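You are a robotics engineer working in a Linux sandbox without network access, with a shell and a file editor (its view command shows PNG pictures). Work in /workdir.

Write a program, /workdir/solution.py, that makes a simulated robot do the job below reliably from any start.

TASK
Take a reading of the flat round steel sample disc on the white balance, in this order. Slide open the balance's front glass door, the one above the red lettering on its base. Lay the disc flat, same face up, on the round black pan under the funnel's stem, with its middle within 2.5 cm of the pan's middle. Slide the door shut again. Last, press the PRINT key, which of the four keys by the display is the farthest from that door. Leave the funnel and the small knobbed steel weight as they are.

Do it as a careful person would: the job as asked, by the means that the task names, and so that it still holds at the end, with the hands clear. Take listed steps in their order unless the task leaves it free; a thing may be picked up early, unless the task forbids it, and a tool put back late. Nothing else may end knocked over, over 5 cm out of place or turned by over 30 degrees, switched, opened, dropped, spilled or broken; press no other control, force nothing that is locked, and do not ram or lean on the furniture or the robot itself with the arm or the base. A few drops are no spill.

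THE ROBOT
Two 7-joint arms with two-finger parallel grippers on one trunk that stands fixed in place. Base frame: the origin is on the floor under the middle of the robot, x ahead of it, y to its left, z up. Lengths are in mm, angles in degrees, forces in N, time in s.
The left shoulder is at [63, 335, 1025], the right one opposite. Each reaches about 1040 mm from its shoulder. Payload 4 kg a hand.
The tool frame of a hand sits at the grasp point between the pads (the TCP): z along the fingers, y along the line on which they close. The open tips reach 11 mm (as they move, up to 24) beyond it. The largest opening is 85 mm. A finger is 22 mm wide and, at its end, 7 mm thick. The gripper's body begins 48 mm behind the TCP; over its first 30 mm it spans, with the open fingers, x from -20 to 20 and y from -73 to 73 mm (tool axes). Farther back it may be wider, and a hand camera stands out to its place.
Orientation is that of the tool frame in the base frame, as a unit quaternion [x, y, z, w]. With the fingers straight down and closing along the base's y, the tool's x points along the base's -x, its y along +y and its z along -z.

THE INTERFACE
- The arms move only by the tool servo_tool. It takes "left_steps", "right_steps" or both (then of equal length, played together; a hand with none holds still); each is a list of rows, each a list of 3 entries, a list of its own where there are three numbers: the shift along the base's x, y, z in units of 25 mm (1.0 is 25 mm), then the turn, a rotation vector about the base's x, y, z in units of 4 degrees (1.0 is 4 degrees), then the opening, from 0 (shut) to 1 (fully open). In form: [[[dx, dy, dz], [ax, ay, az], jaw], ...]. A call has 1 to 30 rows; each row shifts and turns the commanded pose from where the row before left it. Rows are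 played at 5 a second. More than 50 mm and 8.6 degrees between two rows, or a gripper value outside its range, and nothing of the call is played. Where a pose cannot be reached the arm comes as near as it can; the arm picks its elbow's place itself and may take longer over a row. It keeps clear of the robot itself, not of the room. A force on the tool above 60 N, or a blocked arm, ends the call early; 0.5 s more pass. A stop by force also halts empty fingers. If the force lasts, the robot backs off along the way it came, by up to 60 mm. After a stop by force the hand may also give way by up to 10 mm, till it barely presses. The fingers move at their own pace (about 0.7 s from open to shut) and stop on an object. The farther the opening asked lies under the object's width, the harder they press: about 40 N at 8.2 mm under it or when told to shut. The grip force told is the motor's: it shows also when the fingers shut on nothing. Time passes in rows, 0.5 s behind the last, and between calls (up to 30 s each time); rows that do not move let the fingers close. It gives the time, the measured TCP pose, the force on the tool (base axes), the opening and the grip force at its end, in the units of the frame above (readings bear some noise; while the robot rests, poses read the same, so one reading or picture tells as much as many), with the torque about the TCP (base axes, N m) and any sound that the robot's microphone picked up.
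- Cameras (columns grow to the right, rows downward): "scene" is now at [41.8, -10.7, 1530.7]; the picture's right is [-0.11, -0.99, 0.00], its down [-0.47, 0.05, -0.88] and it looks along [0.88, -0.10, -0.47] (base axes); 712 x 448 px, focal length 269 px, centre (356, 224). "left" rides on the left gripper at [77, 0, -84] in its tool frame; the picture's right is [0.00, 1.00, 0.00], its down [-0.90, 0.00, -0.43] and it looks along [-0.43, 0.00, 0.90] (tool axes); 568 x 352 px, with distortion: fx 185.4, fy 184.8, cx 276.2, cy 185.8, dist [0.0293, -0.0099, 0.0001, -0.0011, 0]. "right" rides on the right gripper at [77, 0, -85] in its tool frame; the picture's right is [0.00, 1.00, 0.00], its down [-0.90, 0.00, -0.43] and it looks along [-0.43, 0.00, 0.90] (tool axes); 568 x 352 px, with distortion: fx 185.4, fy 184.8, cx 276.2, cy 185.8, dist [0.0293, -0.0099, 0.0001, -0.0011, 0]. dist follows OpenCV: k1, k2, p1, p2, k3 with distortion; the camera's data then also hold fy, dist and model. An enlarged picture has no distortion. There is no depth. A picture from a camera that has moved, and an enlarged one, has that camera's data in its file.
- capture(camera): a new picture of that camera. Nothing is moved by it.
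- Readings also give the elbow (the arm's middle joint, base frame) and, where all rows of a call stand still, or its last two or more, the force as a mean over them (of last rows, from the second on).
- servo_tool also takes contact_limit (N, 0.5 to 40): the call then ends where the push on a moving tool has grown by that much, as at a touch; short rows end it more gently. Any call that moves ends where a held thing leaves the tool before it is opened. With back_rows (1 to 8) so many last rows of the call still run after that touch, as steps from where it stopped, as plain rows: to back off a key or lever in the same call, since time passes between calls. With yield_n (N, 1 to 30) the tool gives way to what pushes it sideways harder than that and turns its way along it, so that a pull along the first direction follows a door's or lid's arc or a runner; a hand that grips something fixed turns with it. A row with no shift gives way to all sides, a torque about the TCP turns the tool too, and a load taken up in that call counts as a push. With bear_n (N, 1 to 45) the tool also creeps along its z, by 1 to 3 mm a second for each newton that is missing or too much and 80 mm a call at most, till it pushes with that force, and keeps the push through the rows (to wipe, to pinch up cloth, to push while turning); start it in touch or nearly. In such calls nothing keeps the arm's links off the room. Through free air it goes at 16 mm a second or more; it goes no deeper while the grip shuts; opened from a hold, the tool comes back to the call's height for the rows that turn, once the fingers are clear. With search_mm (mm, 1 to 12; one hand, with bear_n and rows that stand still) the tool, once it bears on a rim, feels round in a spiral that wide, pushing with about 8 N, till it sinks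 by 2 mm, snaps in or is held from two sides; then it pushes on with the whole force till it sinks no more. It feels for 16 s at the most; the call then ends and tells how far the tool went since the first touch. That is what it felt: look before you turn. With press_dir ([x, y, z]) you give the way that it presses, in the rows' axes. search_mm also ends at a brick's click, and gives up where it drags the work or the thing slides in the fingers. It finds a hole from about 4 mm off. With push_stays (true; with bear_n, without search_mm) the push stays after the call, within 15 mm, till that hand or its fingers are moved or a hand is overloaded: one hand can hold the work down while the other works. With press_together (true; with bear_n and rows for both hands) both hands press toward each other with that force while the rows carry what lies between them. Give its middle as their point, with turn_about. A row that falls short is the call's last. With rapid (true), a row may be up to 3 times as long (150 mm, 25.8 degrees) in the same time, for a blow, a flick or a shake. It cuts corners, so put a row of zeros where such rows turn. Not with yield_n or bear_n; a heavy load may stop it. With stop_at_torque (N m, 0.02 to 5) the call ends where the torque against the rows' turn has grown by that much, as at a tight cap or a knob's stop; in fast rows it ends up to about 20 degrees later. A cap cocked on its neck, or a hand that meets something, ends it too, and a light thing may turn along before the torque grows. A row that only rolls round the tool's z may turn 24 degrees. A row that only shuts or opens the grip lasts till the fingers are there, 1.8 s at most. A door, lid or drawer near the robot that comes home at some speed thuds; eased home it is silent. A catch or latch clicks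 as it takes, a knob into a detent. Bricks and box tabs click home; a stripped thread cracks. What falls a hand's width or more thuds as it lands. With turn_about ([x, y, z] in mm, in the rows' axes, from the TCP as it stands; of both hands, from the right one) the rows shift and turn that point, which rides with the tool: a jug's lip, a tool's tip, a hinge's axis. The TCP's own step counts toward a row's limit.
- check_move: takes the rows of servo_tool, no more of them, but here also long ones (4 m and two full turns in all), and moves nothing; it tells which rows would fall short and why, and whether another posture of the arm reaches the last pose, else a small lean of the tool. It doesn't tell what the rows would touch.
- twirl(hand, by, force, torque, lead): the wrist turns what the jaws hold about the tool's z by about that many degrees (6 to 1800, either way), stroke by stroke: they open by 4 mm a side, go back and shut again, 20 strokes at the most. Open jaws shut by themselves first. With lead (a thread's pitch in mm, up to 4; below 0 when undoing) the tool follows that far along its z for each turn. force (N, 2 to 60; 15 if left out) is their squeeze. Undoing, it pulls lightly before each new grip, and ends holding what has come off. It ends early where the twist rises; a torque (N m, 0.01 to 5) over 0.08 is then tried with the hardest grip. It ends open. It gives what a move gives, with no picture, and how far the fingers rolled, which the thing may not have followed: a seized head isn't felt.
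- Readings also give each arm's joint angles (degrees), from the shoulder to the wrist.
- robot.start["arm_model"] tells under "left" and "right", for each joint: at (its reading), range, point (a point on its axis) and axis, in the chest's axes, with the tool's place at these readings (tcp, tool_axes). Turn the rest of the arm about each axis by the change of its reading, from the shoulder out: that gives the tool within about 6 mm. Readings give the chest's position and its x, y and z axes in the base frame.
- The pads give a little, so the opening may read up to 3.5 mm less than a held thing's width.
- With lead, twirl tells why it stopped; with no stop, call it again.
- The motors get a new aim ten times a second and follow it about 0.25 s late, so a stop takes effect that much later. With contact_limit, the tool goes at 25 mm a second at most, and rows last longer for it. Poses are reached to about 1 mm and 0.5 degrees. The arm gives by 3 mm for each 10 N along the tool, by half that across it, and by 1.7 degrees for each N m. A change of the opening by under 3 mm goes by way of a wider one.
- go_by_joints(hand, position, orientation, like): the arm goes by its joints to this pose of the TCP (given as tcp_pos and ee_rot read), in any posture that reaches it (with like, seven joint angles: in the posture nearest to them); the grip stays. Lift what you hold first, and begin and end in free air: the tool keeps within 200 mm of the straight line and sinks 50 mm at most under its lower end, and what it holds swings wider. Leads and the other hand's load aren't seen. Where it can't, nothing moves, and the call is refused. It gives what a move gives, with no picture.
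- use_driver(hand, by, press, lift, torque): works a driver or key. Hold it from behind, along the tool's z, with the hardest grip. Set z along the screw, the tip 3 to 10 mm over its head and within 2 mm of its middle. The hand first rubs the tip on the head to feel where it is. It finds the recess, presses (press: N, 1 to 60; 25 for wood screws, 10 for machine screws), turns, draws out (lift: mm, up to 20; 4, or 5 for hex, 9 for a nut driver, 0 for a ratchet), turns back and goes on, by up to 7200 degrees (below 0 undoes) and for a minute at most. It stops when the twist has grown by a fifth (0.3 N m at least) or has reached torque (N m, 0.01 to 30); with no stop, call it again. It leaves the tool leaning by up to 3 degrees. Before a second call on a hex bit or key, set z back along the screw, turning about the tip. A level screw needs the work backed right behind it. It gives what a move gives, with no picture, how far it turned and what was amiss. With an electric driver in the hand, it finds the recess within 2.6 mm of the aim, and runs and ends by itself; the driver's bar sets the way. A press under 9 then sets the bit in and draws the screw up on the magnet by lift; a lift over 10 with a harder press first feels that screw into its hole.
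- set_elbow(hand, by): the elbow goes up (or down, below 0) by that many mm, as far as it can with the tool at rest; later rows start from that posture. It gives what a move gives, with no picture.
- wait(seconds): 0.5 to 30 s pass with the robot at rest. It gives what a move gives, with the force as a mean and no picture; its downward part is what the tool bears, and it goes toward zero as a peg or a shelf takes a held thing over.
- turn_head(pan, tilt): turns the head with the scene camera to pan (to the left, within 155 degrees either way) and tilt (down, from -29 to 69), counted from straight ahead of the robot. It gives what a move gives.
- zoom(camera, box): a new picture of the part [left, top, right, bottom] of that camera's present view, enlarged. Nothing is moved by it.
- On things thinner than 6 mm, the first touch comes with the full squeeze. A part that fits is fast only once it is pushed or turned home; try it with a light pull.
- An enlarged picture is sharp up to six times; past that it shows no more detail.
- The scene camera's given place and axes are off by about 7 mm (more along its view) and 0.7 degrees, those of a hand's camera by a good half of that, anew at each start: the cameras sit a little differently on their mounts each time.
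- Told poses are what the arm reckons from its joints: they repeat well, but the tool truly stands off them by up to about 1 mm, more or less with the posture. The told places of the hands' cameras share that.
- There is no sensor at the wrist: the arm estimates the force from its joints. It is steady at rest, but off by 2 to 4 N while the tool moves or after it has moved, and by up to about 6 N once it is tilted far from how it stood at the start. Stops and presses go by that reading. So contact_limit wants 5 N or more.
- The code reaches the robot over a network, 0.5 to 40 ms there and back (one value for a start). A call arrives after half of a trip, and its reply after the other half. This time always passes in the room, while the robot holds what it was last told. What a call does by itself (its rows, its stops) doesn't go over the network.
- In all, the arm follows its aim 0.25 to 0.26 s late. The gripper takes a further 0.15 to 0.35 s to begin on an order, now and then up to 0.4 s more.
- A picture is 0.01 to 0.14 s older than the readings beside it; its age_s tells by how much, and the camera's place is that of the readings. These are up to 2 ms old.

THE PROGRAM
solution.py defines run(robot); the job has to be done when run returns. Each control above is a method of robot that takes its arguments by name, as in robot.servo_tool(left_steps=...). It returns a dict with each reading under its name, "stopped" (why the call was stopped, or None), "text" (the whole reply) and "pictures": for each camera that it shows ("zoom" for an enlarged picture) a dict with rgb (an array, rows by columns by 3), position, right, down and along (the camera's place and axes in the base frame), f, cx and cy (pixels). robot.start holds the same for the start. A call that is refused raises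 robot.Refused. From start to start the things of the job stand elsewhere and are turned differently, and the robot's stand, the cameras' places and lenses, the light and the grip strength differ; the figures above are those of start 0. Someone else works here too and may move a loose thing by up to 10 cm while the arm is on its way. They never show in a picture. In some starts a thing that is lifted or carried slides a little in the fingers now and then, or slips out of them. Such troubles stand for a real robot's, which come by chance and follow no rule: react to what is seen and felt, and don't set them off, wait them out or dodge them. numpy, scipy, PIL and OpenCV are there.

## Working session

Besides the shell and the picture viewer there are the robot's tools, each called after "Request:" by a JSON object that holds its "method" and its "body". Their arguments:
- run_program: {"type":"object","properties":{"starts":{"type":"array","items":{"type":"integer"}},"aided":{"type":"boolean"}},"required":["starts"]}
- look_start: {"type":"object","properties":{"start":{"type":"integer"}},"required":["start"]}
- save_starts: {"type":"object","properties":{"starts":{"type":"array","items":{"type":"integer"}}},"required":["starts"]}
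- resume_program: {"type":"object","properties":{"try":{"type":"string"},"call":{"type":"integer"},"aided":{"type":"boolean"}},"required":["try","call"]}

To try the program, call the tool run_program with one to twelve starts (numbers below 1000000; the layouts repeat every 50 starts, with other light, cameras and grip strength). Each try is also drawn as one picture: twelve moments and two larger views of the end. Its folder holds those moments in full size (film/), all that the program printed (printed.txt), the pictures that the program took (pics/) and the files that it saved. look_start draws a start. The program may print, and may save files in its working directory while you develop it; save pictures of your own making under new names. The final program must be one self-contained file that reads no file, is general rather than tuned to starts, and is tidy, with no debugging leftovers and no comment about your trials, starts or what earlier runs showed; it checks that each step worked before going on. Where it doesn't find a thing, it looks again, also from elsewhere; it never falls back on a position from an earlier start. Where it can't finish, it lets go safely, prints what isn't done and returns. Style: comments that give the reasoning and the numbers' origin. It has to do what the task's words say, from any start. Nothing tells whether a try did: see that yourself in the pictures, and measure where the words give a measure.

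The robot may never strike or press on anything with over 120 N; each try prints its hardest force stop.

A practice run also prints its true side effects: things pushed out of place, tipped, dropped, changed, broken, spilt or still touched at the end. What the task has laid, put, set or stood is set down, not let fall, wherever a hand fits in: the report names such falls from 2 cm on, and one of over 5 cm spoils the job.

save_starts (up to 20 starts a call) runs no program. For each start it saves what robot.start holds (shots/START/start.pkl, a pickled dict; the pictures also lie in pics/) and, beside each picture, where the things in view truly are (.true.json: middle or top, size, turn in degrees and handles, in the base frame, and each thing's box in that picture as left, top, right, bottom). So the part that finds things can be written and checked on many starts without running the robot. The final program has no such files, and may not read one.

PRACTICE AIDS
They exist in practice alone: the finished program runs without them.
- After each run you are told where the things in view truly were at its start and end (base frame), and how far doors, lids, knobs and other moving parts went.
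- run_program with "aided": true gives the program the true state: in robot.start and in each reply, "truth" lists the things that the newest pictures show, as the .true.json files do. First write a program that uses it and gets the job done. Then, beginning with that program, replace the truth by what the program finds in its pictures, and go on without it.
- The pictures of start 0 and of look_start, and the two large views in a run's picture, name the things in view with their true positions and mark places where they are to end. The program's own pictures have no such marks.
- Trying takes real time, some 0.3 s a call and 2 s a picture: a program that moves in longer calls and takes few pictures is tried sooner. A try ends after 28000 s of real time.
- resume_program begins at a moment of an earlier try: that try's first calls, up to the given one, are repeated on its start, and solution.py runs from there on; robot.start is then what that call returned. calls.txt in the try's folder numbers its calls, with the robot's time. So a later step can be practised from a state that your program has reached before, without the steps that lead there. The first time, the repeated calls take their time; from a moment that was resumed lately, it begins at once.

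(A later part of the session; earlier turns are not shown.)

View /workdir/pics/m24.png

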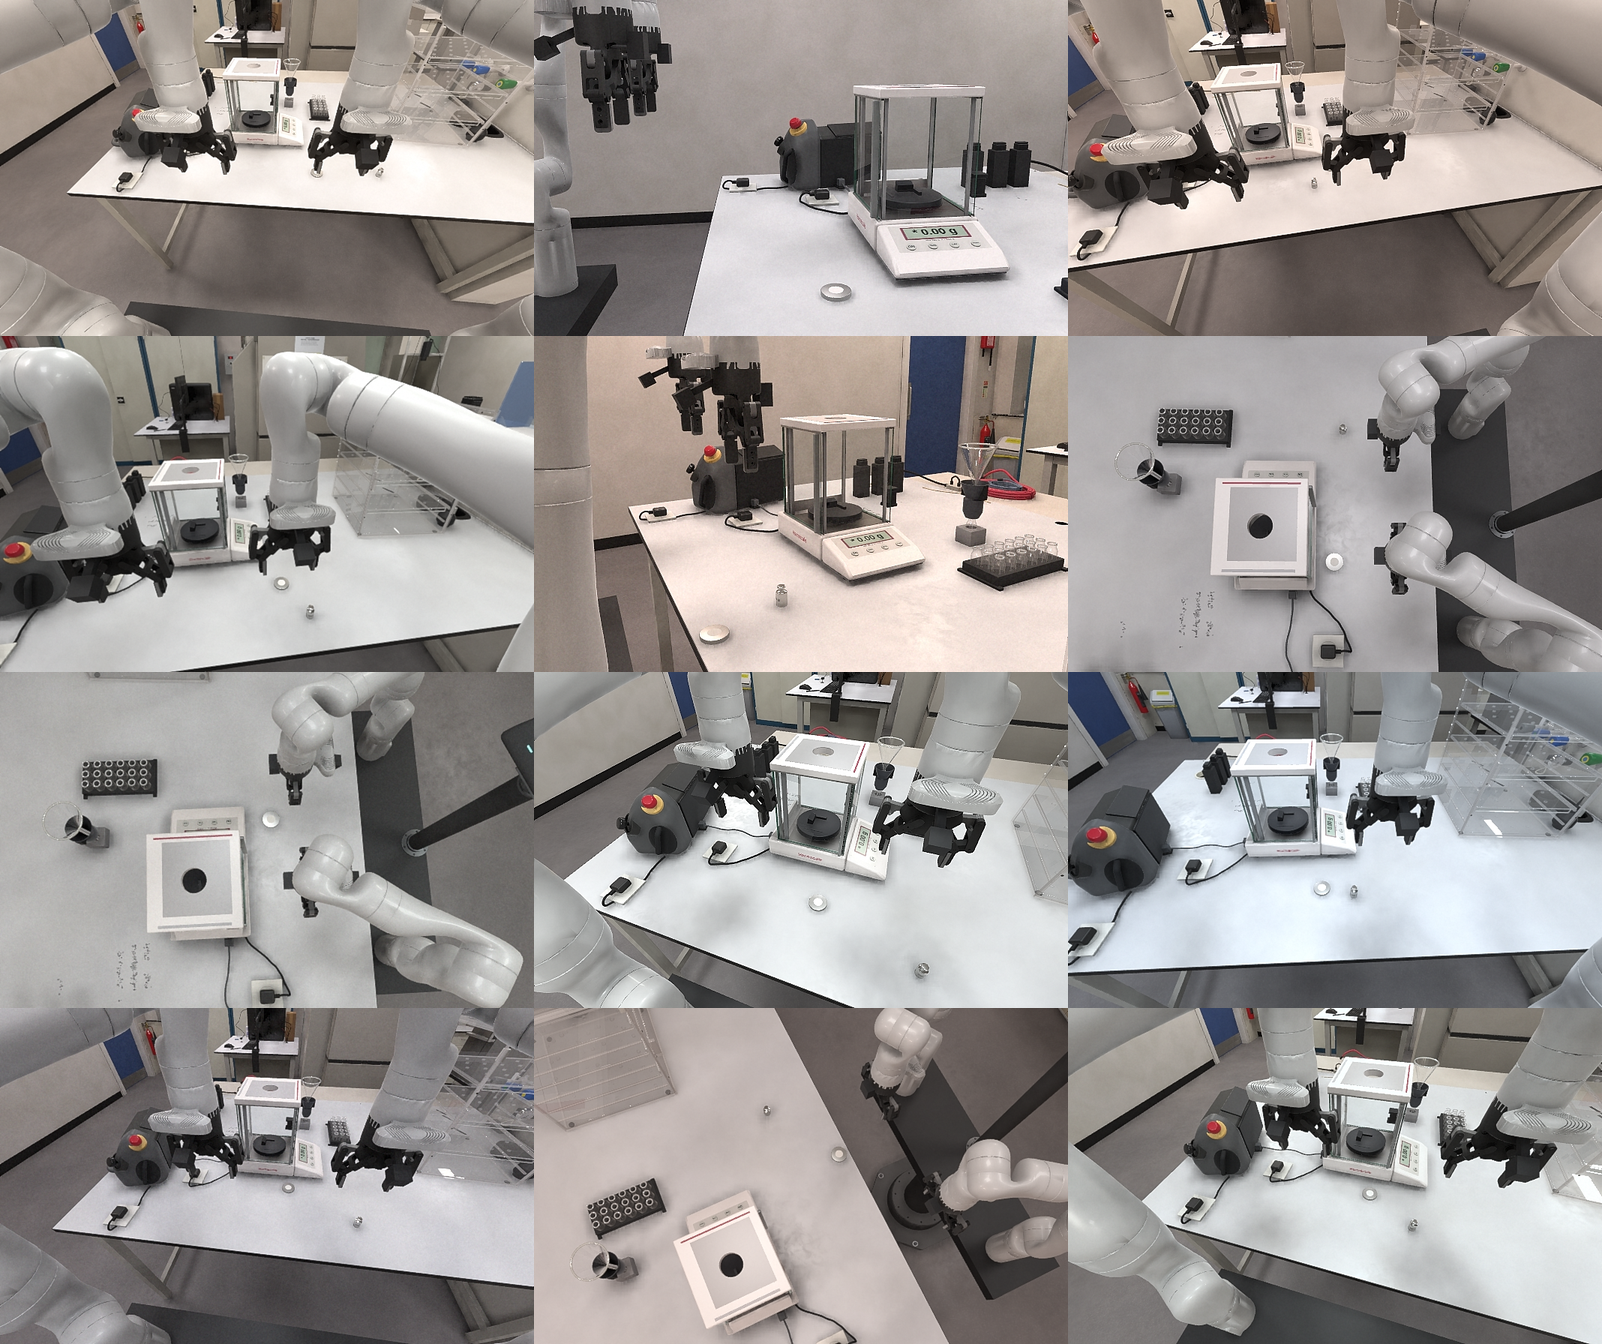

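```bash
cd /workdir && mkdir -p dev && cat > dev/lib.py <<'EOF'
import numpy as np, cv2, pickle
from scipy.spatial.transform import Rotation as Rot

def tool(pitch, yaw=0.0, roll=0.0):
    """pitch: degrees below horizontal; camera on top."""
    R0 = np.array([[0,0,1.0],[0,-1.0,0],[1.0,0,0]])  # columns x=up, y=-y, z=+x
    return Rot.from_euler('z',yaw,degrees=True)*Rot.from_euler('y',pitch,degrees=True)*Rot.from_matrix(R0)*Rot.from_euler('z',roll,degrees=True)

class Bot:
    def __init__(s, robot):
        s.r=robot; s.last=robot.start; s.jaw={'left':1.0,'right':1.0}; s.n=0; s.truth={}
        s.note(robot.start)
    def note(s,rep):
        if 'left_tcp_pos' in rep: s.last=rep
        for t in rep.get('truth',[]) or []:
            if isinstance(t,dict): s.truth[t['name']]=t
        return rep
    def pose(s,h):
        return np.array(s.last[h+'_tcp_pos']), Rot.from_quat(s.last[h+'_ee_rot'])
    def rows(s,h,p,R,jaw=None,step=40.,turn=8.):
        p0,R0=s.pose(h)
        d=np.array(p,float)-p0; w=(R*R0.inv()).as_rotvec(degrees=True) if R is not None else np.zeros(3)
        n=max(1,int(np.ceil(max(np.linalg.norm(d)/step,np.linalg.norm(w)/turn))))
        j=s.jaw[h] if jaw is None else jaw
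        s.jaw[h]=j
        return [[(d/n/25).tolist(),(w/n/4).tolist(),j] for _ in range(n)]
    def move(s,h,p,R=None,jaw=None,step=40.,turn=8.,**kw):
        rows=s.rows(h,p,R,jaw,step,turn)
        for i in range(0,len(rows),30):
            rep=s.note(s.r.servo_tool(**{h+'_steps':rows[i:i+30]},**kw))
            if rep['stopped']: break
        s.show(h,rep,p)
        return rep
    def show(s,h,rep,p=None):
        print(h,'aim',None if p is None else np.round(p,1),'at',rep[h+'_tcp_pos'],rep[h+'_ee_rot'],'F',rep[h+'_force'],'w',rep[h+'_grip_width'],'J',rep[h+'_joint angles'],'el',rep[h+'_elbow'],'stop',rep['stopped'],'t',rep['clock'])
    def joints(s,h,p,R,like=None):
        kw={} if like is None else {'like':list(like)}
        rep=s.note(s.r.go_by_joints(hand=h,position=[float(x) for x in p],orientation=R.as_quat().tolist(),**kw))
        s.show(h,rep,p)
        return rep
    def snap(s,cam,name,box=None):
        rep=s.note(s.r.capture(camera=cam) if box is None else s.r.zoom(camera=cam,box=box))
        pic=rep['pictures'][cam if box is None else 'zoom']
        pickle.dump(pic,open(name+'.pkl','wb'))
        return pic
EOF
cat > dev/e1.py <<'EOF'
def run(robot):
    b=Bot(robot)
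    print(robot.start.get('truth'))
    D=np.array([742.,70,1099])
    b.move('left',[300,500,1250])
    p,R=b.pose('right')
    b.move('right',p,tool(90,90))
    rep=b.move('right',[400,-100,1200],tool(60,20))
    print(rep['text']); print(rep.keys(), rep['pictures'].keys())
    b.move('right',[520,60,1150],tool(10,0))
    b.snap('right','a')
    b.snap('right','az',[180,40,400,260])
    b.move('right',[660,60,1120],tool(10,0))
    b.snap('right','b')
    b.move('right',[660,-20,1090],tool(10,0))
    b.snap('right','c')
    b.snap('right','cz',[200,100,360,260])
    b.move('right',[660,-120,1100],tool(20,40))
    b.snap('right','d')
    b.move('right',[800,-180,1050],tool(40,70))
    b.snap('right','e')
EOF
cat dev/lib.py dev/e1.py > solution.py
```

```text
(no output)
```

Request:
{"method": "run_program", "body": {"starts": [0], "aided": true}}

```text
start 0: the program ran to its end; ended at 20 s after 15 calls; force stops 0; side effects: none; picture: runs/004_start0/film.png
truly, at the start (base frame, mm): balance front door middle [742.0, 70.0, 1099.0], slid to 0.0 (shut 0.0, open 160.0); steel sample disc middle [638.0, -88.0, 914.0], turned 7.0 degrees; middle of the weighing pan top [825.0, 66.0, 1006.0], turned -90.0 degrees; steel check weight middle [580.0, -305.0, 930.0], turned -90.0 degrees
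truly, at the end (base frame, mm): balance front door middle [742.0, 70.0, 1099.0], slid to 0.0 (shut 0.0, open 160.0); steel sample disc middle [638.0, -88.0, 914.0], turned 7.0 degrees; middle of the weighing pan top [825.0, 66.0, 1006.0], turned -90.0 degrees; balance print key middle [897.0, -105.0, 959.0], slid to -0.0 (shut 0.0, open 2.0); balance tare key middle [817.0, -105.0, 959.0], slid to -0.0 (shut 0.0, open 2.0); balance power key middle [777.0, -105.0, 959.0], slid to -0.0 (shut 0.0, open 2.0); balance calibrate key middle [857.0, -105.0, 959.0], slid to -0.0 (shut 0.0, open 2.0); analytical balance middle [837.0, 42.0, 1072.0], turned -90.0 degrees; glass vial middle [1010.0, -228.0, 942.0], turned -90.0 degrees; glass vial middle [1010.0, -256.0, 942.0], turned -53.0 degrees; glass vial middle [1009.0, -285.0, 942.0], turned -16.0 degrees; weighing pan middle [837.0, 79.0, 998.0], slid to 0.0 (shut 0.0, open 3.0); glass vial middle [1043.0, -228.0, 942.0], turned 21.0 degrees; glass vial middle [1042.0, -257.0, 942.0], turned 58.0 degrees; balance far door middle [934.0, 66.0, 1089.0], slid to 0.0 (shut 0.0, open 160.0); steel check weight middle [580.0, -305.0, 930.0], turned -90.0 degrees
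truly, parts that move: balance front door slides from 0 (shut) to 160 (open) mm: 0 at the start, 0 to 0 on the way, 0 at the end; red stop button slides from 0 (shut) to 5 (open) mm: 0 at the start, 0 to 0 on the way, 0 at the end; sample number dial turns from 0 (shut) to 180 (open) degrees: 0 at the start, 0 to 0 on the way, 0 at the end; balance power key slides from 0 (shut) to 2 (open) mm: -0 at the start, -0 to -0 on the way, -0 at the end; weighing pan slides from 0 (shut) to 3 (open) mm: 0 at the start, 0 to 0 on the way, 0 at the end; balance far door slides from 0 (shut) to 160 (open) mm: 0 at the start, 0 to 0 on the way, 0 at the end; balance print key slides from 0 (shut) to 2 (open) mm: -0 at the start, -0 to -0 on the way, -0 at the end; balance tare key slides from 0 (shut) to 2 (open) mm: -0 at the start, -0 to -0 on the way, -0 at the end
102.1, 57.9] el [89.9, -316.2, 1444.1] stop None t 6.6
right aim [ 400 -100 1200] at [399.4, -100.2, 1200.5] [0.951, 0.169, 0.254, -0.044] F [0.1, 0.6, -1.1] w 85.0 J [33.5, -6.7, -7.3, 91.9, 10.3, 67.0, -22.5] el [21.0, -362.0, 1443.0] stop None t 9.1
clock: 9.1
left_tcp_pos: [304.0, 475.4, 1245.7]
left_ee_rot: [0.0, 1.0, 0.0, 0.002]
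left_force: [0.3, -1.7, -0.4]
left_ft_torque: [0.42, 0.04, 0.12]
left_grip_width: 85.0
left_grip_force: 0.0
left_joint angles: [76.4, -25.5, 62.0, 72.5, 25.4, 117.4, 175.5]
left_elbow: [27.2, 503.0, 1407.1]
right_tcp_pos: [399.4, -100.2, 1200.5]
right_ee_rot: [0.951, 0.169, 0.254, -0.044]
right_force: [0.1, 0.6, -1.1]
right_ft_torque: [0.04, 0.04, 0.09]
right_grip_width: 85.0
right_grip_force: 0.1
right_joint angles: [33.5, -6.7, -7.3, 91.9, 10.3, 67.0, -22.5]
right_elbow: [21.0, -362.0, 1443.0]
right joints allow a turn about the tool's z of: [150.0, -200.0]
chest position: [-0.1, 0.1, 1024.8]
chest axes: [[1.0, 0.0, 0.0], [0.0, 1.0, 0.0], [0.0, 0.0, 1.0]]
head pan, tilt: [-6.2, 28.0]
dict_keys(['stopped', 'text', 'clock', 'left_tcp_pos', 'left_ee_rot', 'left_force', 'left_ft_torque', 'left_grip_width', 'left_grip_force', 'left_joint angles', 'left_elbow', 'right_tcp_pos', 'right_ee_rot', 'right_force', 'right_ft_torque', 'right_grip_width', 'right_grip_force', 'right_joint angles', 'right_elbow', "right joints allow a turn about the tool's z of", 'chest position', 'chest axes', 'head pan, tilt', 'truth', 'pictures']) dict_keys([])
right aim [ 520   60 1150] at [520.0, 59.6, 1149.4] [0.766, -0.002, 0.643, 0.001] F [-2.0, -1.2, -2.2] w 85.0 J [57.4, 26.3, -15.0, 104.3, 99.2, 73.3, -128.4] el [164.0, -177.0, 1403.2] stop None t 12.4
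right aim [ 660   60 1120] at [659.1, 61.1, 1120.7] [0.766, 0.0, 0.642, 0.0] F [-1.7, -2.8, -0.9] w 85.0 J [46.3, 35.8, -10.4, 92.7, 108.9, 59.8, -128.0] el [232.9, -157.0, 1366.8] stop None t 14.5
right aim [ 660  -20 1090] at [659.9, -20.4, 1090.4] [0.766, 0.001, 0.643, 0.0] F [-1.5, -0.4, -1.2] w 85.0 J [39.8, 32.4, -9.2, 107.0, 120.2, 58.7, -141.9] el [236.1, -191.0, 1381.0] stop None t 15.7
right aim [ 660 -120 1100] at [660.2, -119.9, 1099.3] [0.769, 0.278, 0.541, -0.195] F [2.2, 1.4, -0.4] w 85.0 J [-42.3, 41.2, -72.1, 111.1, 174.5, 11.4, -133.2] el [255.1, -521.0, 1344.9] stop None t 18.1
right aim [ 800 -180 1050] at [800.3, -179.3, 1050.3] [0.741, 0.522, 0.344, -0.244] F [1.0, 2.2, -0.6] w 85.0 J [-16.2, 61.0, -42.2, 33.7, 169.6, -72.6, -109.0] el [409.0, -439.0, 1232.9] stop None t 20.2
```

```bash
cd /workdir && ls runs/004_start0 runs/004_start0/pics && cat runs/004_start0/calls.txt | cut -c1-200 && cat > dev/mont.py <<'EOF'
import sys
from PIL import Image
def mont(files,out,cols=2,scale=1.0):
    ims=[Image.open(f).convert('RGB') for f in files]
    ims=[i.resize((int(i.width*scale),int(i.height*scale)),Image.LANCZOS) for i in ims]
    w=max(i.width for i in ims);h=max(i.height for i in ims)
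    rows=(len(ims)+cols-1)//cols
    m=Image.new('RGB',(w*cols,h*rows))
    for k,i in enumerate(ims): m.paste(i,((k%cols)*w,(k//cols)*h))
    m.save(out)
if __name__=='__main__':
    mont(sys.argv[4:],sys.argv[1],int(sys.argv[2]),float(sys.argv[3]))
EOF
python3 dev/mont.py pics/v.png 2 1.25 $(ls runs/004_start0/pics/*.png | grep -v 000_ | grep -v zoom)
```

```text
runs/004_start0:
a.pkl
az.pkl
b.pkl
c.pkl
calls.txt
cz.pkl
d.pkl
e.pkl
film
film.png
pics
printed.txt
solution.py

runs/004_start0/pics:
000_left.json
000_left.png
000_right.json
000_right.png
000_scene.json
000_scene.png
007_right.json
007_right.png
008_zoom.json
008_zoom.png
010_right.json
010_right.png
012_right.json
012_right.png
013_zoom.json
013_zoom.png
016_right.json
016_right.png
018_right.json
018_right.png
1 3.7 s servo_tool
2 6.6 s servo_tool
3 9.1 s servo_tool
4 12.4 s servo_tool
5 12.4 s capture
6 12.4 s zoom
7 14.5 s servo_tool
8 14.5 s capture
9 15.7 s servo_tool
10 15.7 s capture
11 15.8 s zoom
12 18.1 s servo_tool
13 18.1 s capture
14 20.2 s servo_tool
15 20.2 s capture
```

View /workdir/pics/v.png

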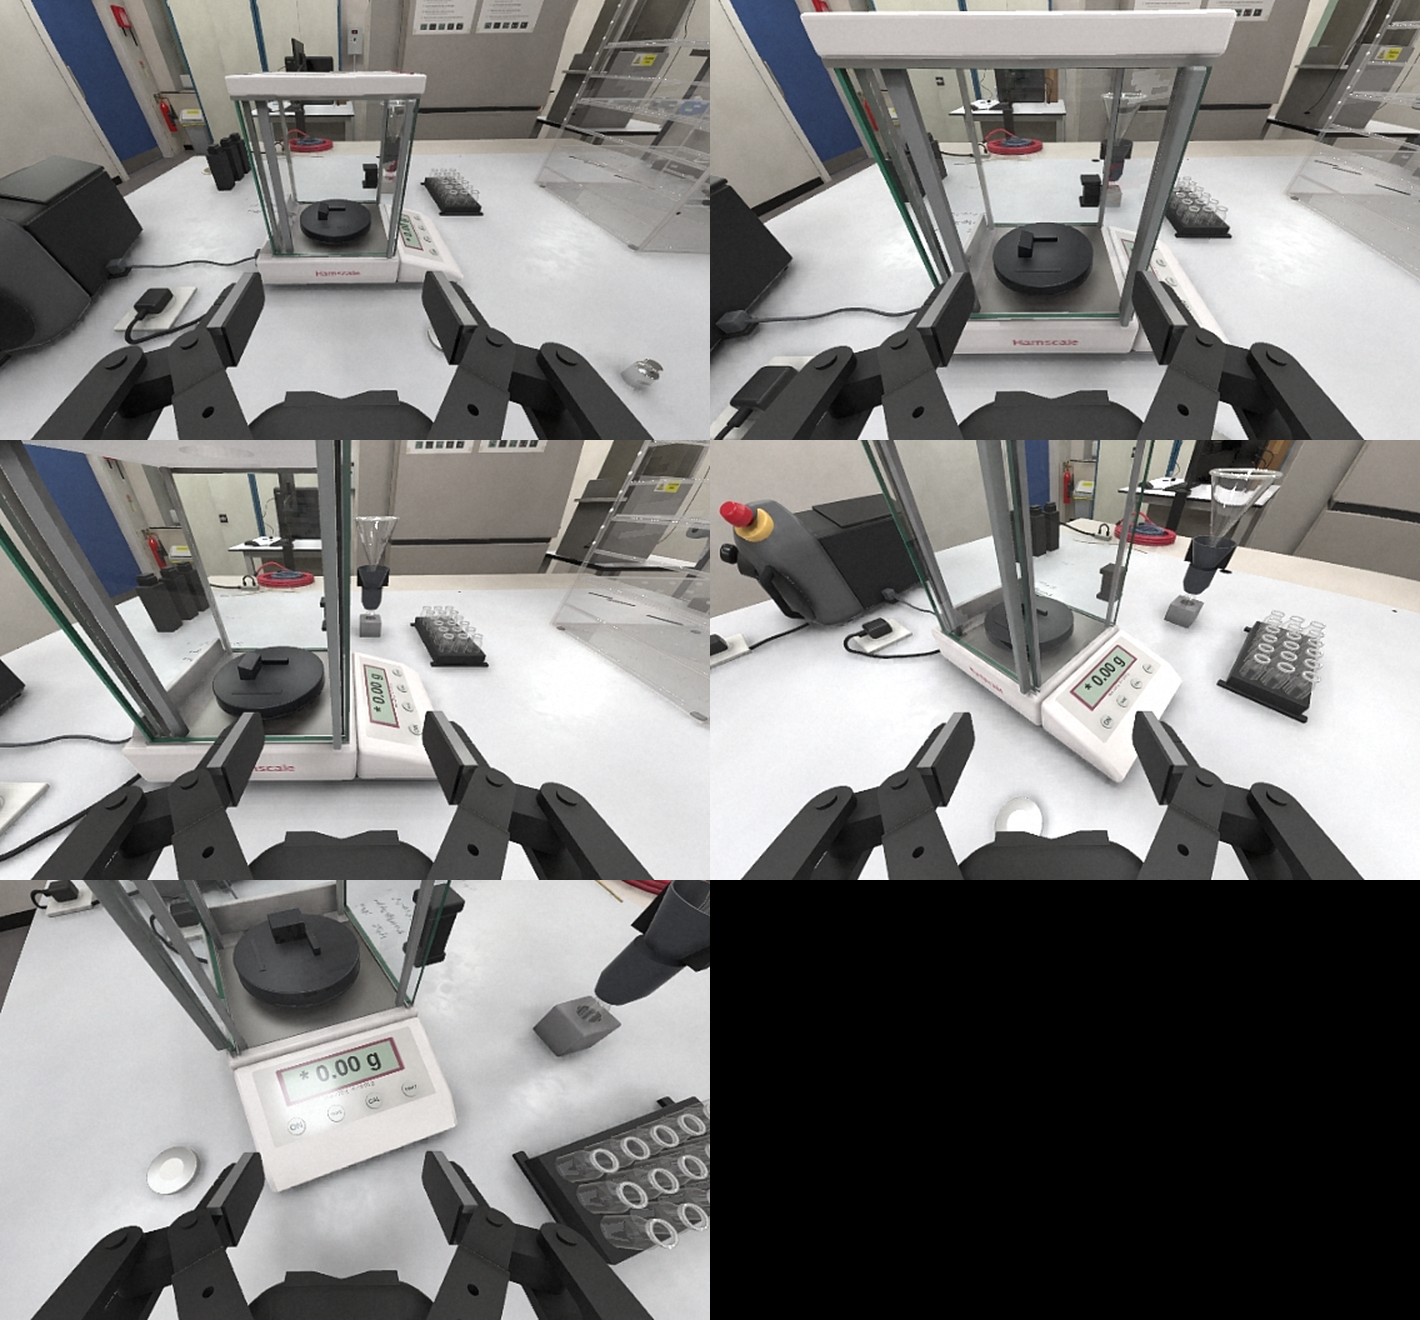

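```bash
cd /workdir && python3 dev/mont.py pics/v.png 2 1.0 runs/004_start0/pics/*zoom.png; cat runs/004_start0/pics/*zoom.json; head -c 1500 runs/004_start0/printed.txt; python3 -c "
from PIL import Image; print(Image.open('runs/004_start0/pics/008_zoom.png').size)"
```

```text
{"position": [449.7, 59.8, 1240.7], "right": [-0.0038, -1.0, -0.0013], "down": [-0.5816, 0.0032, -0.8134], "along": [0.8134, -0.0023, -0.5816], "f": 298.0, "cx": 261.9, "cy": 231.8, "age_s": 0.11}{"position": [589.8, -20.2, 1181.9], "right": [0.0012, -1.0, 0.0006], "down": [-0.5819, -0.0011, -0.8133], "along": [0.8133, 0.0007, -0.5819], "f": 407.5, "cx": 275.4, "cy": 188.0, "age_s": 0.117}[{'name': 'balance front door', 'centre': [742.0, 70.0, 1099.0], 'handles': [[733.0, -12.0, 1090.0]], 'moves': 'slides', 'axis': [0.0, 1.0, 0.0], 'now': 0.0, 'shut_open': [0.0, 160.0]}, {'name': 'steel sample disc', 'centre': [638.0, -88.0, 914.0], 'size': [50.0, 50.0, 8.0], 'yaw': 7.0, 'tilt': 0, 'foot_top_z': [910.0, 918.0]}, {'name': 'middle of the weighing pan', 'top': [825.0, 66.0, 1006.0], 'size': [52.0, 52.0], 'yaw': -90.0}, {'name': 'steel check weight', 'centre': [580.0, -305.0, 930.0], 'size': [22.0, 22.0, 40.0], 'yaw': -90.0, 'tilt': 0, 'foot_top_z': [910.0, 950.0]}]
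left aim [ 300  500 1250] at [303.8, 476.1, 1245.3] [0.0, 1.0, -0.002, 0.002] F [1.4, -1.6, -0.5] w 85.0 J [76.5, -25.7, 62.1, 72.5, 25.4, 117.5, 175.5] el [26.9, 504.1, 1406.1] stop None t 3.7
right aim [ 346.2 -147.2 1200.2] at [346.5, -147.3, 1200.0] [0.708, 0.706, -0.001, -0.002] F [-0.2, 1.7, 0.9] w 85.0 J [34.4, 4.4, 2.6, 73.6, -0.4, 102.1, 57.9] el [89.9, -316.2, 1444.1] stop None t 6.6
right aim [ 400 -100 1200] at [399.4, -100.2, 1200.5] [0.951, 0.169, 0.254, -0.044] F [0.1, 0.6, -1.1] w 85.0 J [33.5, -6.7, -7.3, 91.9, 10.3, 67.0, -22.5] el [21.0, -362.0, 1443.0] stop None t 9.1
clock: 9.1
left_tcp_pos: [304.0, 475.4, 1245.7]
left_ee_rot: [0.0, 1.0, 0.0, 0.002]
left_force: [0.3, -1.7, -0.4]
left_ft_torque: [0.42, 0.04, 0.12]
left_grip_width: 85.0
left_grip_force: 0.0
left_joint angles: [76.4, -25.5, 62.0, 72.5, 25.4, 117.4, 175.5]
left_elbow: [27.2, 503.0, 1407.1]
right_tcp_pos: [399.4, -100.2(568, 351)
```

View /workdir/pics/v.png

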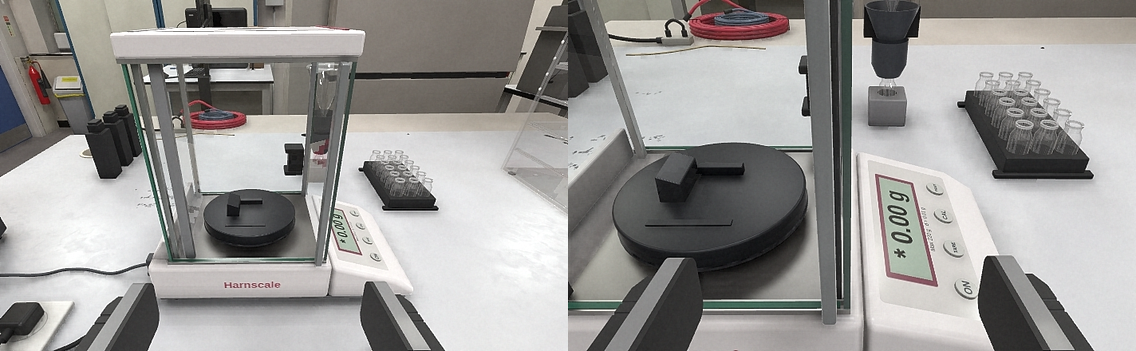

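```bash
cd /workdir && cat >> dev/lib.py <<'EOF'
    def zoom_at(s,cam,name,P,half):
        h=cam; p,R=s.pose(h)
        c=p+R.apply([77,0,-84.5]); v=R.inv().apply(np.array(P,float)-c)
        x=v[1]; y=-0.9033*v[0]-0.429*v[2]; z=-0.429*v[0]+0.9033*v[2]
        u=276.2+185.4*x/z; w=185.8+185*y/z
        hw=half; hh=half*352/568
        u=np.clip(u,hw,568-hw); w=np.clip(w,hh,352-hh)
        return s.snap(cam,name,[int(u-hw),int(w-hh),int(u+hw),int(w+hh)])
EOF
cat > dev/e1.py <<'EOF'
def run(robot):
    b=Bot(robot)
    b.move('left',[300,450,1250])
    p,R=b.pose('right')
    b.move('right',p,tool(90,90))
    b.move('right',[400,-100,1200],tool(60,20))
    b.move('right',[600,70,1030],tool(0,0))
    b.snap('right','a')
    b.zoom_at('right','a1',[742,70,1100],200)
    b.zoom_at('right','a2',[742,70,970],110)
    b.move('right',[690,-12,1000],tool(0,0))
    b.zoom_at('right','b1',[733,-12,990],60)
    b.move('right',[690,160,1000],tool(0,0))
    b.zoom_at('right','c1',[733,160,990],60)
    b.move('right',[690,70,1130],tool(20,0))
    b.zoom_at('right','d1',[837,79,1006],60)
    b.move('right',[660,-90,1100],tool(20,40))
    b.move('right',[725,-70,1040],tool(25,88))
    b.snap('right','e')
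    b.zoom_at('right','e1',[733,-12,990],70)
    b.zoom_at('right','e2',[837,79,1006],60)
    b.move('right',[700,-120,1100],tool(25,70))
    b.move('right',[700,-120,1300],tool(25,70))
    b.move('right',[800,50,1300],tool(50,0))
    b.snap('right','f')
    b.move('right',[800,-100,1300],tool(50,20))
    b.move('right',[830,-130,1080],tool(65,50))
    b.zoom_at('right','g1',[837,-90,960],110)
EOF
cat dev/lib.py dev/e1.py > solution.py
```

```text
(no output)
```

Request:
{"method": "run_program", "body": {"starts": [0], "aided": true}}

```text
start 0: the program ran to its end; ended at 32 s after 25 calls; force stops 0; side effects: balance is still touched; picture: runs/005_start0/film.png
truly, at the start (base frame, mm): balance front door middle [742.0, 70.0, 1099.0], slid to 0.0 (shut 0.0, open 160.0); steel sample disc middle [638.0, -88.0, 914.0], turned 7.0 degrees; middle of the weighing pan top [825.0, 66.0, 1006.0], turned -90.0 degrees; steel check weight middle [580.0, -305.0, 930.0], turned -90.0 degrees
truly, at the end (base frame, mm): balance front door middle [742.0, 70.0, 1099.0], slid to 0.0 (shut 0.0, open 160.0); steel sample disc middle [638.0, -88.0, 914.0], turned 7.0 degrees; middle of the weighing pan top [825.0, 66.0, 1006.0], turned -90.0 degrees; balance print key middle [897.0, -105.0, 959.0], slid to -0.0 (shut 0.0, open 2.0); balance far door middle [934.0, 66.0, 1089.0], slid to 0.0 (shut 0.0, open 160.0); analytical balance middle [837.0, 42.0, 1072.0], turned -90.0 degrees; weighing pan middle [837.0, 79.0, 998.0], slid to 0.0 (shut 0.0, open 3.0); balance power key middle [777.0, -105.0, 959.0], slid to -0.0 (shut 0.0, open 2.0); balance tare key middle [817.0, -105.0, 959.0], slid to -0.0 (shut 0.0, open 2.0); balance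 calibrate key middle [857.0, -105.0, 959.0], slid to -0.0 (shut 0.0, open 2.0); red stop button middle [637.0, 505.0, 1117.0], slid to 0.0 (shut 0.0, open 5.0); control pendant plug middle [475.0, 550.0, 922.0], turned -90.0 degrees; glass funnel middle [1149.0, -83.0, 1044.0], turned -90.0 degrees; sample number dial middle [595.0, 597.0, 1050.0], turned to 0.0 degrees (shut 0.0, open 180.0); control pendant cord middle [497.0, 532.0, 919.0]; balance data plug middle [792.0, 224.0, 941.0], turned -90.0 degrees
truly, parts that move: balance front door slides from 0 (shut) to 160 (open) mm: 0 at the start, 0 to 0 on the way, 0 at the end; red stop button slides from 0 (shut) to 5 (open) mm: 0 at the start, 0 to 0 on the way, 0 at the end; sample number dial turns from 0 (shut) to 180 (open) degrees: 0 at the start, 0 to 0 on the way, 0 at the end; balance power key slides from 0 (shut) to 2 (open) mm: -0 at the start, -0 to -0 on the way, -0 at the end; weighing pan slides from 0 (shut) to 3 (open) mm: 0 at the start, 0 to 0 on the way, 0 at the end; balance far door slides from 0 (shut) to 160 (open) mm: 0 at the start, 0 to 0 on the way, 0 at the end; balance tare key slides from 0 (shut) to 2 (open) mm: -0 at the start, -0 to -0 on the way, -0 at the end; balance calibrate key slides from 0 (shut) to 2 (open) mm: -0 at the start, -0 to -0 on the way, -0 at the end
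, -100.2, 1200.1] [0.951, 0.17, 0.255, -0.046] F [-1.3, 1.7, -1.3] w 85.0 J [33.5, -6.7, -6.9, 91.9, 10.0, 66.6, -21.9] el [22.0, -362.0, 1443.0] stop None t 8.5
right aim [ 600   70 1030] at [599.8, 68.8, 1030.3] [0.707, 0.0, 0.707, 0.0] F [-1.5, -2.5, -2.2] w 85.0 J [46.9, 50.1, -20.0, 103.2, 123.1, 87.8, -148.0] el [283.9, -99.2, 1295.9] stop None t 12.4
right aim [ 690  -12 1000] at [690.0, -11.2, 999.0] [0.707, -0.004, 0.707, 0.005] F [-3.7, -2.9, -0.8] w 85.0 J [34.9, 52.8, -14.9, 104.9, 136.2, 81.3, -155.5] el [336.9, -142.7, 1281.0] stop None t 13.8
right aim [ 690  160 1000] at [690.2, 159.9, 999.9] [0.707, 0.002, 0.707, -0.002] F [-3.6, -3.0, -1.9] w 85.0 J [47.6, 62.9, -17.7, 74.8, 125.2, 77.0, -135.7] el [316.0, -57.8, 1218.0] stop None t 15.3
right aim [ 690   70 1130] at [689.5, 70.1, 1130.4] [0.819, 0.001, 0.574, -0.003] F [-1.7, -2.9, 0.3] w 85.0 J [33.3, 37.8, -28.3, 80.1, 98.5, 58.7, -106.0] el [276.9, -194.9, 1359.0] stop None t 16.6
right aim [ 660  -90 1100] at [659.3, -88.6, 1100.9] [0.77, 0.28, 0.539, -0.195] F [-1.7, 2.8, -0.8] w 85.0 J [-37.8, 42.0, -73.0, 110.3, 158.0, 14.4, -117.9] el [273.0, -507.9, 1342.1] stop None t 18.4
right aim [ 725  -70 1040] at [725.5, -71.5, 1040.1] [0.606, 0.585, 0.388, -0.374] F [2.0, 1.6, 0.6] w 85.0 J [-19.4, 68.1, -61.4, 47.1, 170.0, -67.6, -96.1] el [423.1, -467.2, 1187.0] stop None t 21.2
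right aim [ 700 -120 1100] at [700.1, -118.9, 1098.7] [0.691, 0.485, 0.439, -0.309] F [1.9, 2.2, -1.4] w 85.0 J [-30.7, 48.0, -51.5, 74.4, 147.2, -47.2, -92.0] el [321.9, -495.1, 1310.1] stop None t 23.1
right aim [ 700 -120 1300] at [700.1, -120.3, 1299.6] [0.693, 0.484, 0.439, -0.307] F [-0.3, 1.4, -1.1] w 85.0 J [-21.6, 39.9, -45.4, 43.3, 151.6, -71.7, -116.7] el [304.9, -435.0, 1350.9] stop None t 24.8
right aim [ 800   50 1300] at [766.4, -7.0, 1299.7] [0.896, 0.174, 0.394, -0.108] F [0.6, 1.2, -1.9] w 85.0 J [31.6, 42.3, 45.9, 18.0, 136.7, -76.2, -175.6] el [308.1, -186.0, 1333.1] stop None t 27.4
right aim [ 800 -100 1300] at [772.4, -28.8, 1299.4] [0.901, 0.172, 0.385, -0.099] F [0.2, -0.2, -0.3] w 85.0 J [30.0, 46.7, 85.4, 12.2, 97.2, -84.8, -175.1] el [335.0, -184.0, 1309.1] stop None t 29.9
right aim [ 830 -130 1080] at [791.4, -52.4, 1244.1] [0.881, 0.28, 0.34, -0.175] F [1.1, 2.9, 0.8] w 85.0 J [15.0, 52.0, 78.9, 3.8, 80.3, -88.0, -162.6] el [387.0, -253.0, 1279.0] stop stopped in row 5 (right hand): the arm was blocked (hand on something outside); the commanded pose is now the measured one t 32.3
```

```bash
cd /workdir && cat > dev/pk.py <<'EOF'
import sys,pickle,numpy as np,cv2
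def load(f): return pickle.load(open(f,'rb'))
def mont(ims,out,cols=2,scale=1.0):
    ims=[cv2.resize(i,None,fx=scale,fy=scale,interpolation=cv2.INTER_CUBIC) if scale!=1 else i for i in ims]
    w=max(i.shape[1] for i in ims);h=max(i.shape[0] for i in ims)
    rows=(len(ims)+cols-1)//cols
    m=np.zeros((h*rows,w*cols,3),np.uint8)
    for k,i in enumerate(ims): m[(k//cols)*h:(k//cols)*h+i.shape[0],(k%cols)*w:(k%cols)*w+i.shape[1]]=i
    cv2.imwrite(out,m[...,::-1])
def proj(pic,P):
    v=np.asarray(P,float)-pic['position']
    z=v@pic['along']; x=v@pic['right']/z; y=v@pic['down']/z
    if 'dist' in pic:
        k1,k2,p1,p2,k3=pic['dist']; r2=x*x+y*y; g=1+k1*r2+k2*r2*r2+k3*r2**3
        x,y=x*g+2*p1*x*y+p2*(r2+2*x*x),y*g+p1*(r2+2*y*y)+2*p2*x*y
    return np.stack([pic['cx']+pic['f']*x,pic['cy']+pic.get('fy',pic['f'])*y],-1)
def ortho(pic,O,U,V,ur,vr,res=4,grid=10,gamma=1.0):
    us=np.arange(ur[0],ur[1],1/res); vs=np.arange(vr[0],vr[1],1/res)
    P=np.array(O,float)+us[None,:,None]*np.array(U,float)+vs[:,None,None]*np.array(V,float)
    uv=proj(pic,P).astype(np.float32)
    im=cv2.remap(pic['rgb'],uv[...,0]-0.5,uv[...,1]-0.5,cv2.INTER_CUBIC)
    im=(255*(im/255.)**gamma).astype(np.uint8)
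    if grid:
        for u in np.arange(np.ceil(ur[0]/grid)*grid,ur[1],grid):
            for v in np.arange(np.ceil(vr[0]/grid)*grid,vr[1],grid):
                cv2.circle(im,(int((u-ur[0])*res),int((v-vr[0])*res)),1,(255,255,0) if u and v else (255,0,0),-1)
            if u%(2*grid)==0: cv2.putText(im,str(int(u)),(int((u-ur[0])*res)-8,10),0,0.35,(0,255,255))
        for v in np.arange(np.ceil(vr[0]/(2*grid))*2*grid,vr[1],2*grid): cv2.putText(im,str(int(v)),(0,int((v-vr[0])*res)+4),0,0.35,(0,255,255))
    return im
if __name__=='__main__':
    d=sys.argv[1]
    mont([load(f'{d}/{n}.pkl')['rgb'] for n in sys.argv[4:]],'pics/v.png',int(sys.argv[2]),float(sys.argv[3]))
EOF
python3 dev/pk.py runs/005_start0 3 1.0 a a1 a2 b1 c1 d1 e e1 e2
```

```text
(no output)
```

View /workdir/pics/v.png

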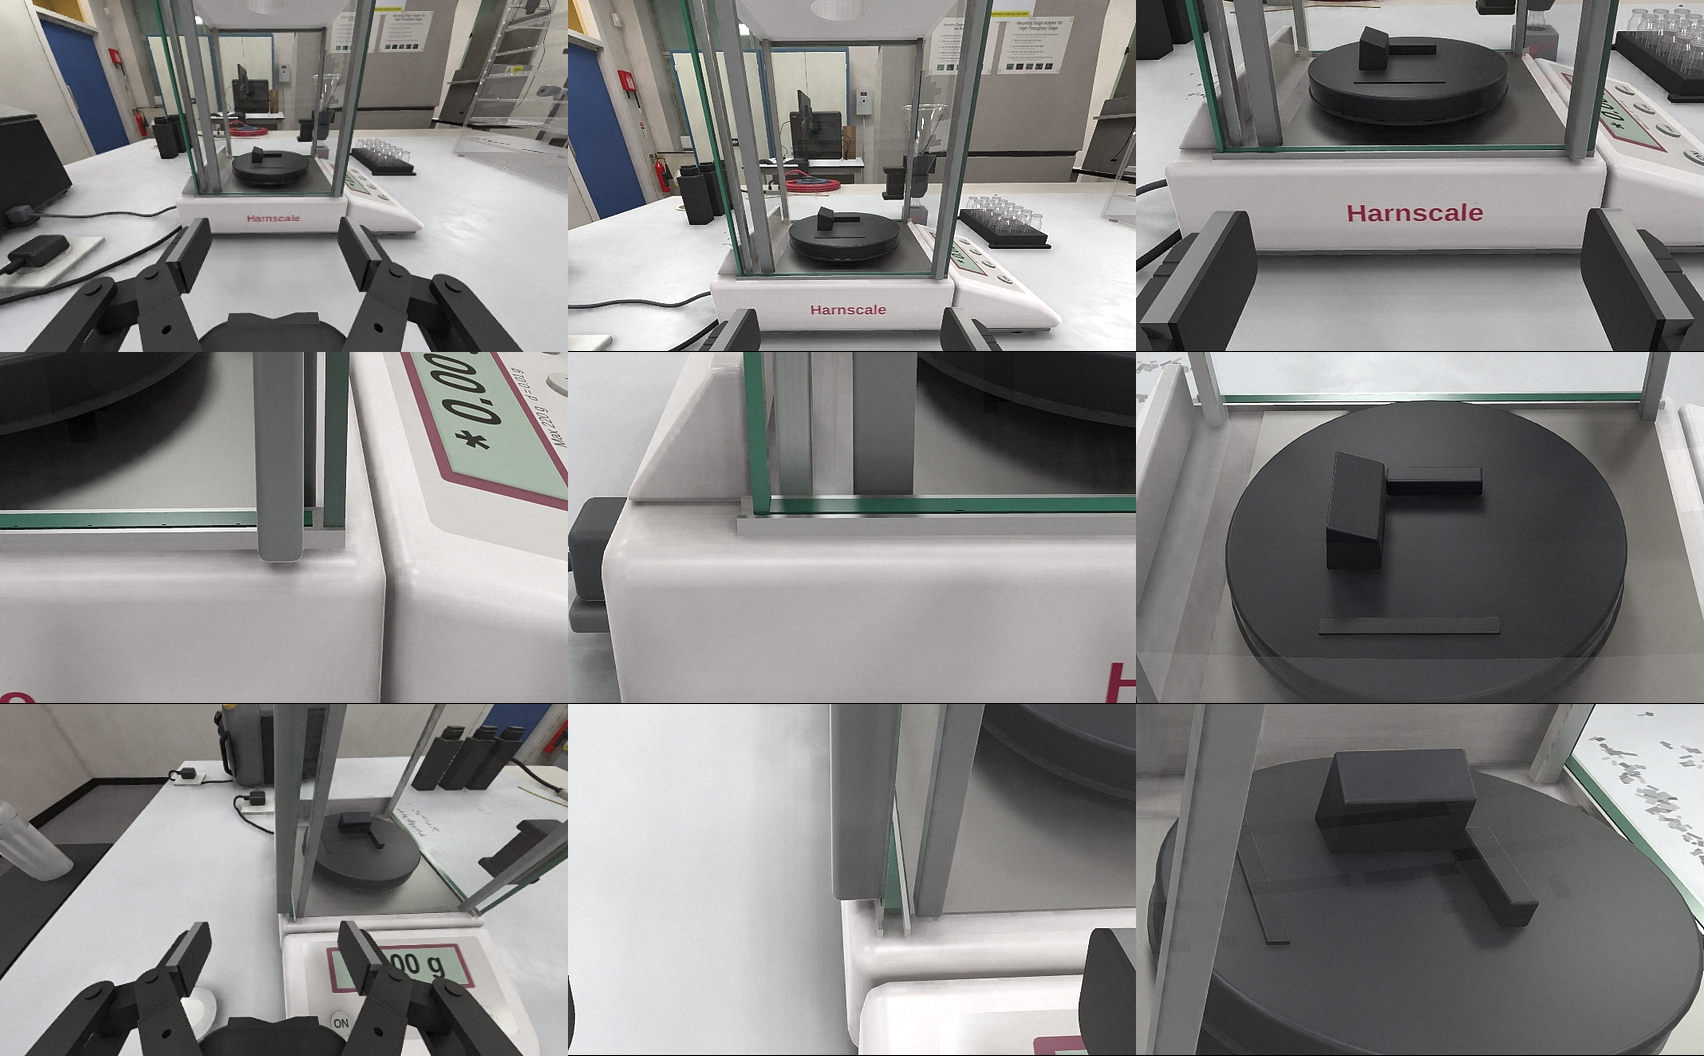

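```bash
cd /workdir && python3 - <<'EOF'
import sys; sys.path.insert(0,'dev')
from pk import *
d='runs/005_start0/'
a=ortho(load(d+'d1.pkl'),[837,79,1006],[0,-1,0],[-1,0,0],(-80,80),(-80,80),res=4.5,gamma=0.55)
b=ortho(load(d+'e2.pkl'),[837,79,1006],[0,-1,0],[-1,0,0],(-80,80),(-80,80),res=4.5,gamma=0.55)
mont([a,b],'pics/v.png',2)
EOF
```

```text
(no output)
```

View /workdir/pics/v.png

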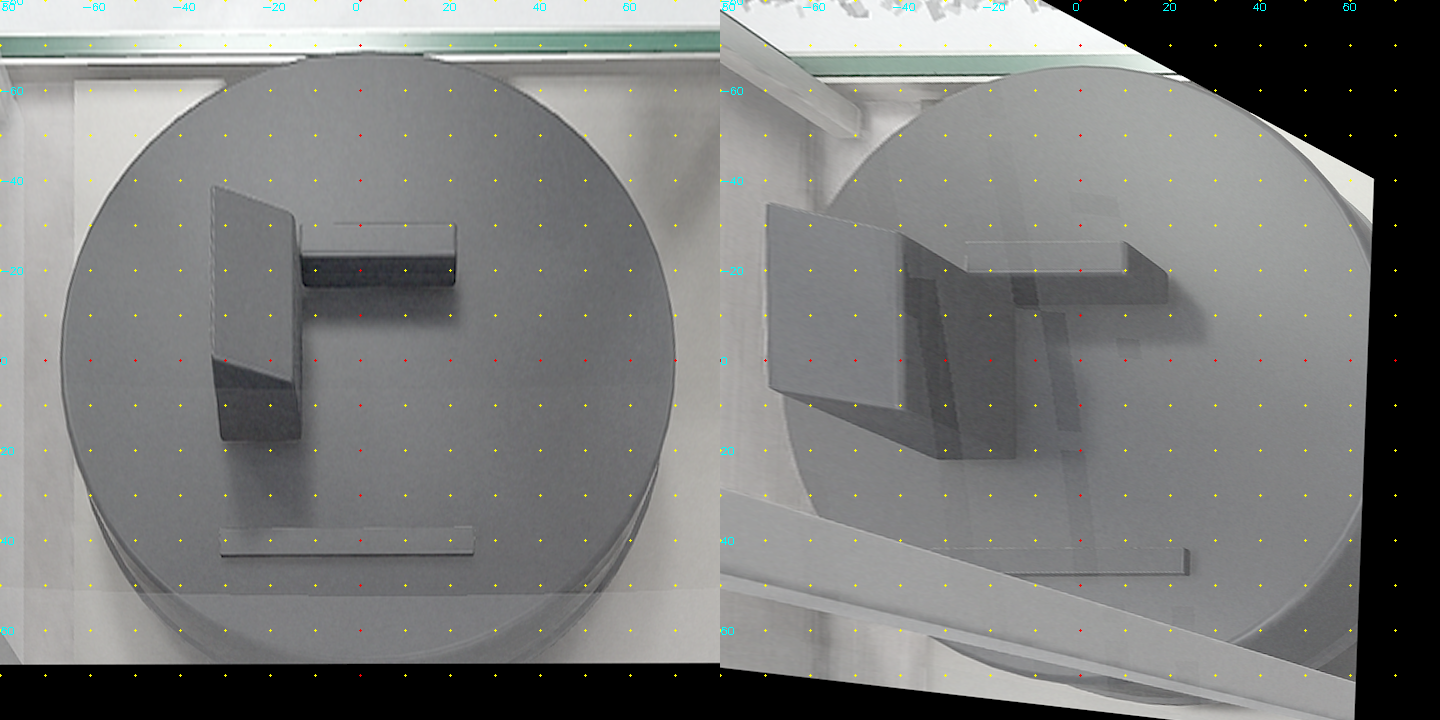

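```bash
cd /workdir && python3 - <<'EOF'
import sys; sys.path.insert(0,'dev')
from pk import *
d='runs/005_start0/'
a=ortho(load(d+'a1.pkl'),[744,70,1000],[0,-1,0],[0,0,-1],(-150,130),(-240,100),res=2.6,gamma=0.8)
b=ortho(load(d+'b1.pkl'),[744,70,1000],[0,-1,0],[0,0,-1],(40,120),(-10,70),res=5,gamma=0.8)
c=ortho(load(d+'c1.pkl'),[744,70,1000],[0,-1,0],[0,0,-1],(-130,-50),(-10,70),res=5,gamma=0.8)
e=ortho(load(d+'e1.pkl'),[744,-16,1000],[1,0,0],[0,0,-1],(-40,40),(-10,70),res=5,gamma=0.8)
m=np.zeros((884,728+800,3),np.uint8); m[:a.shape[0],:a.shape[1]]=a; m[:400,728:1128]=c; m[:400,1128:]=b; m[400:800,728:1128]=e
mont([m],'pics/v.png',1)
EOF
```

```text
Traceback (most recent call last):
  File "<stdin>", line 8, in <module>
ValueError: could not broadcast input array from shape (885,729,3) into shape (884,729,3)
```

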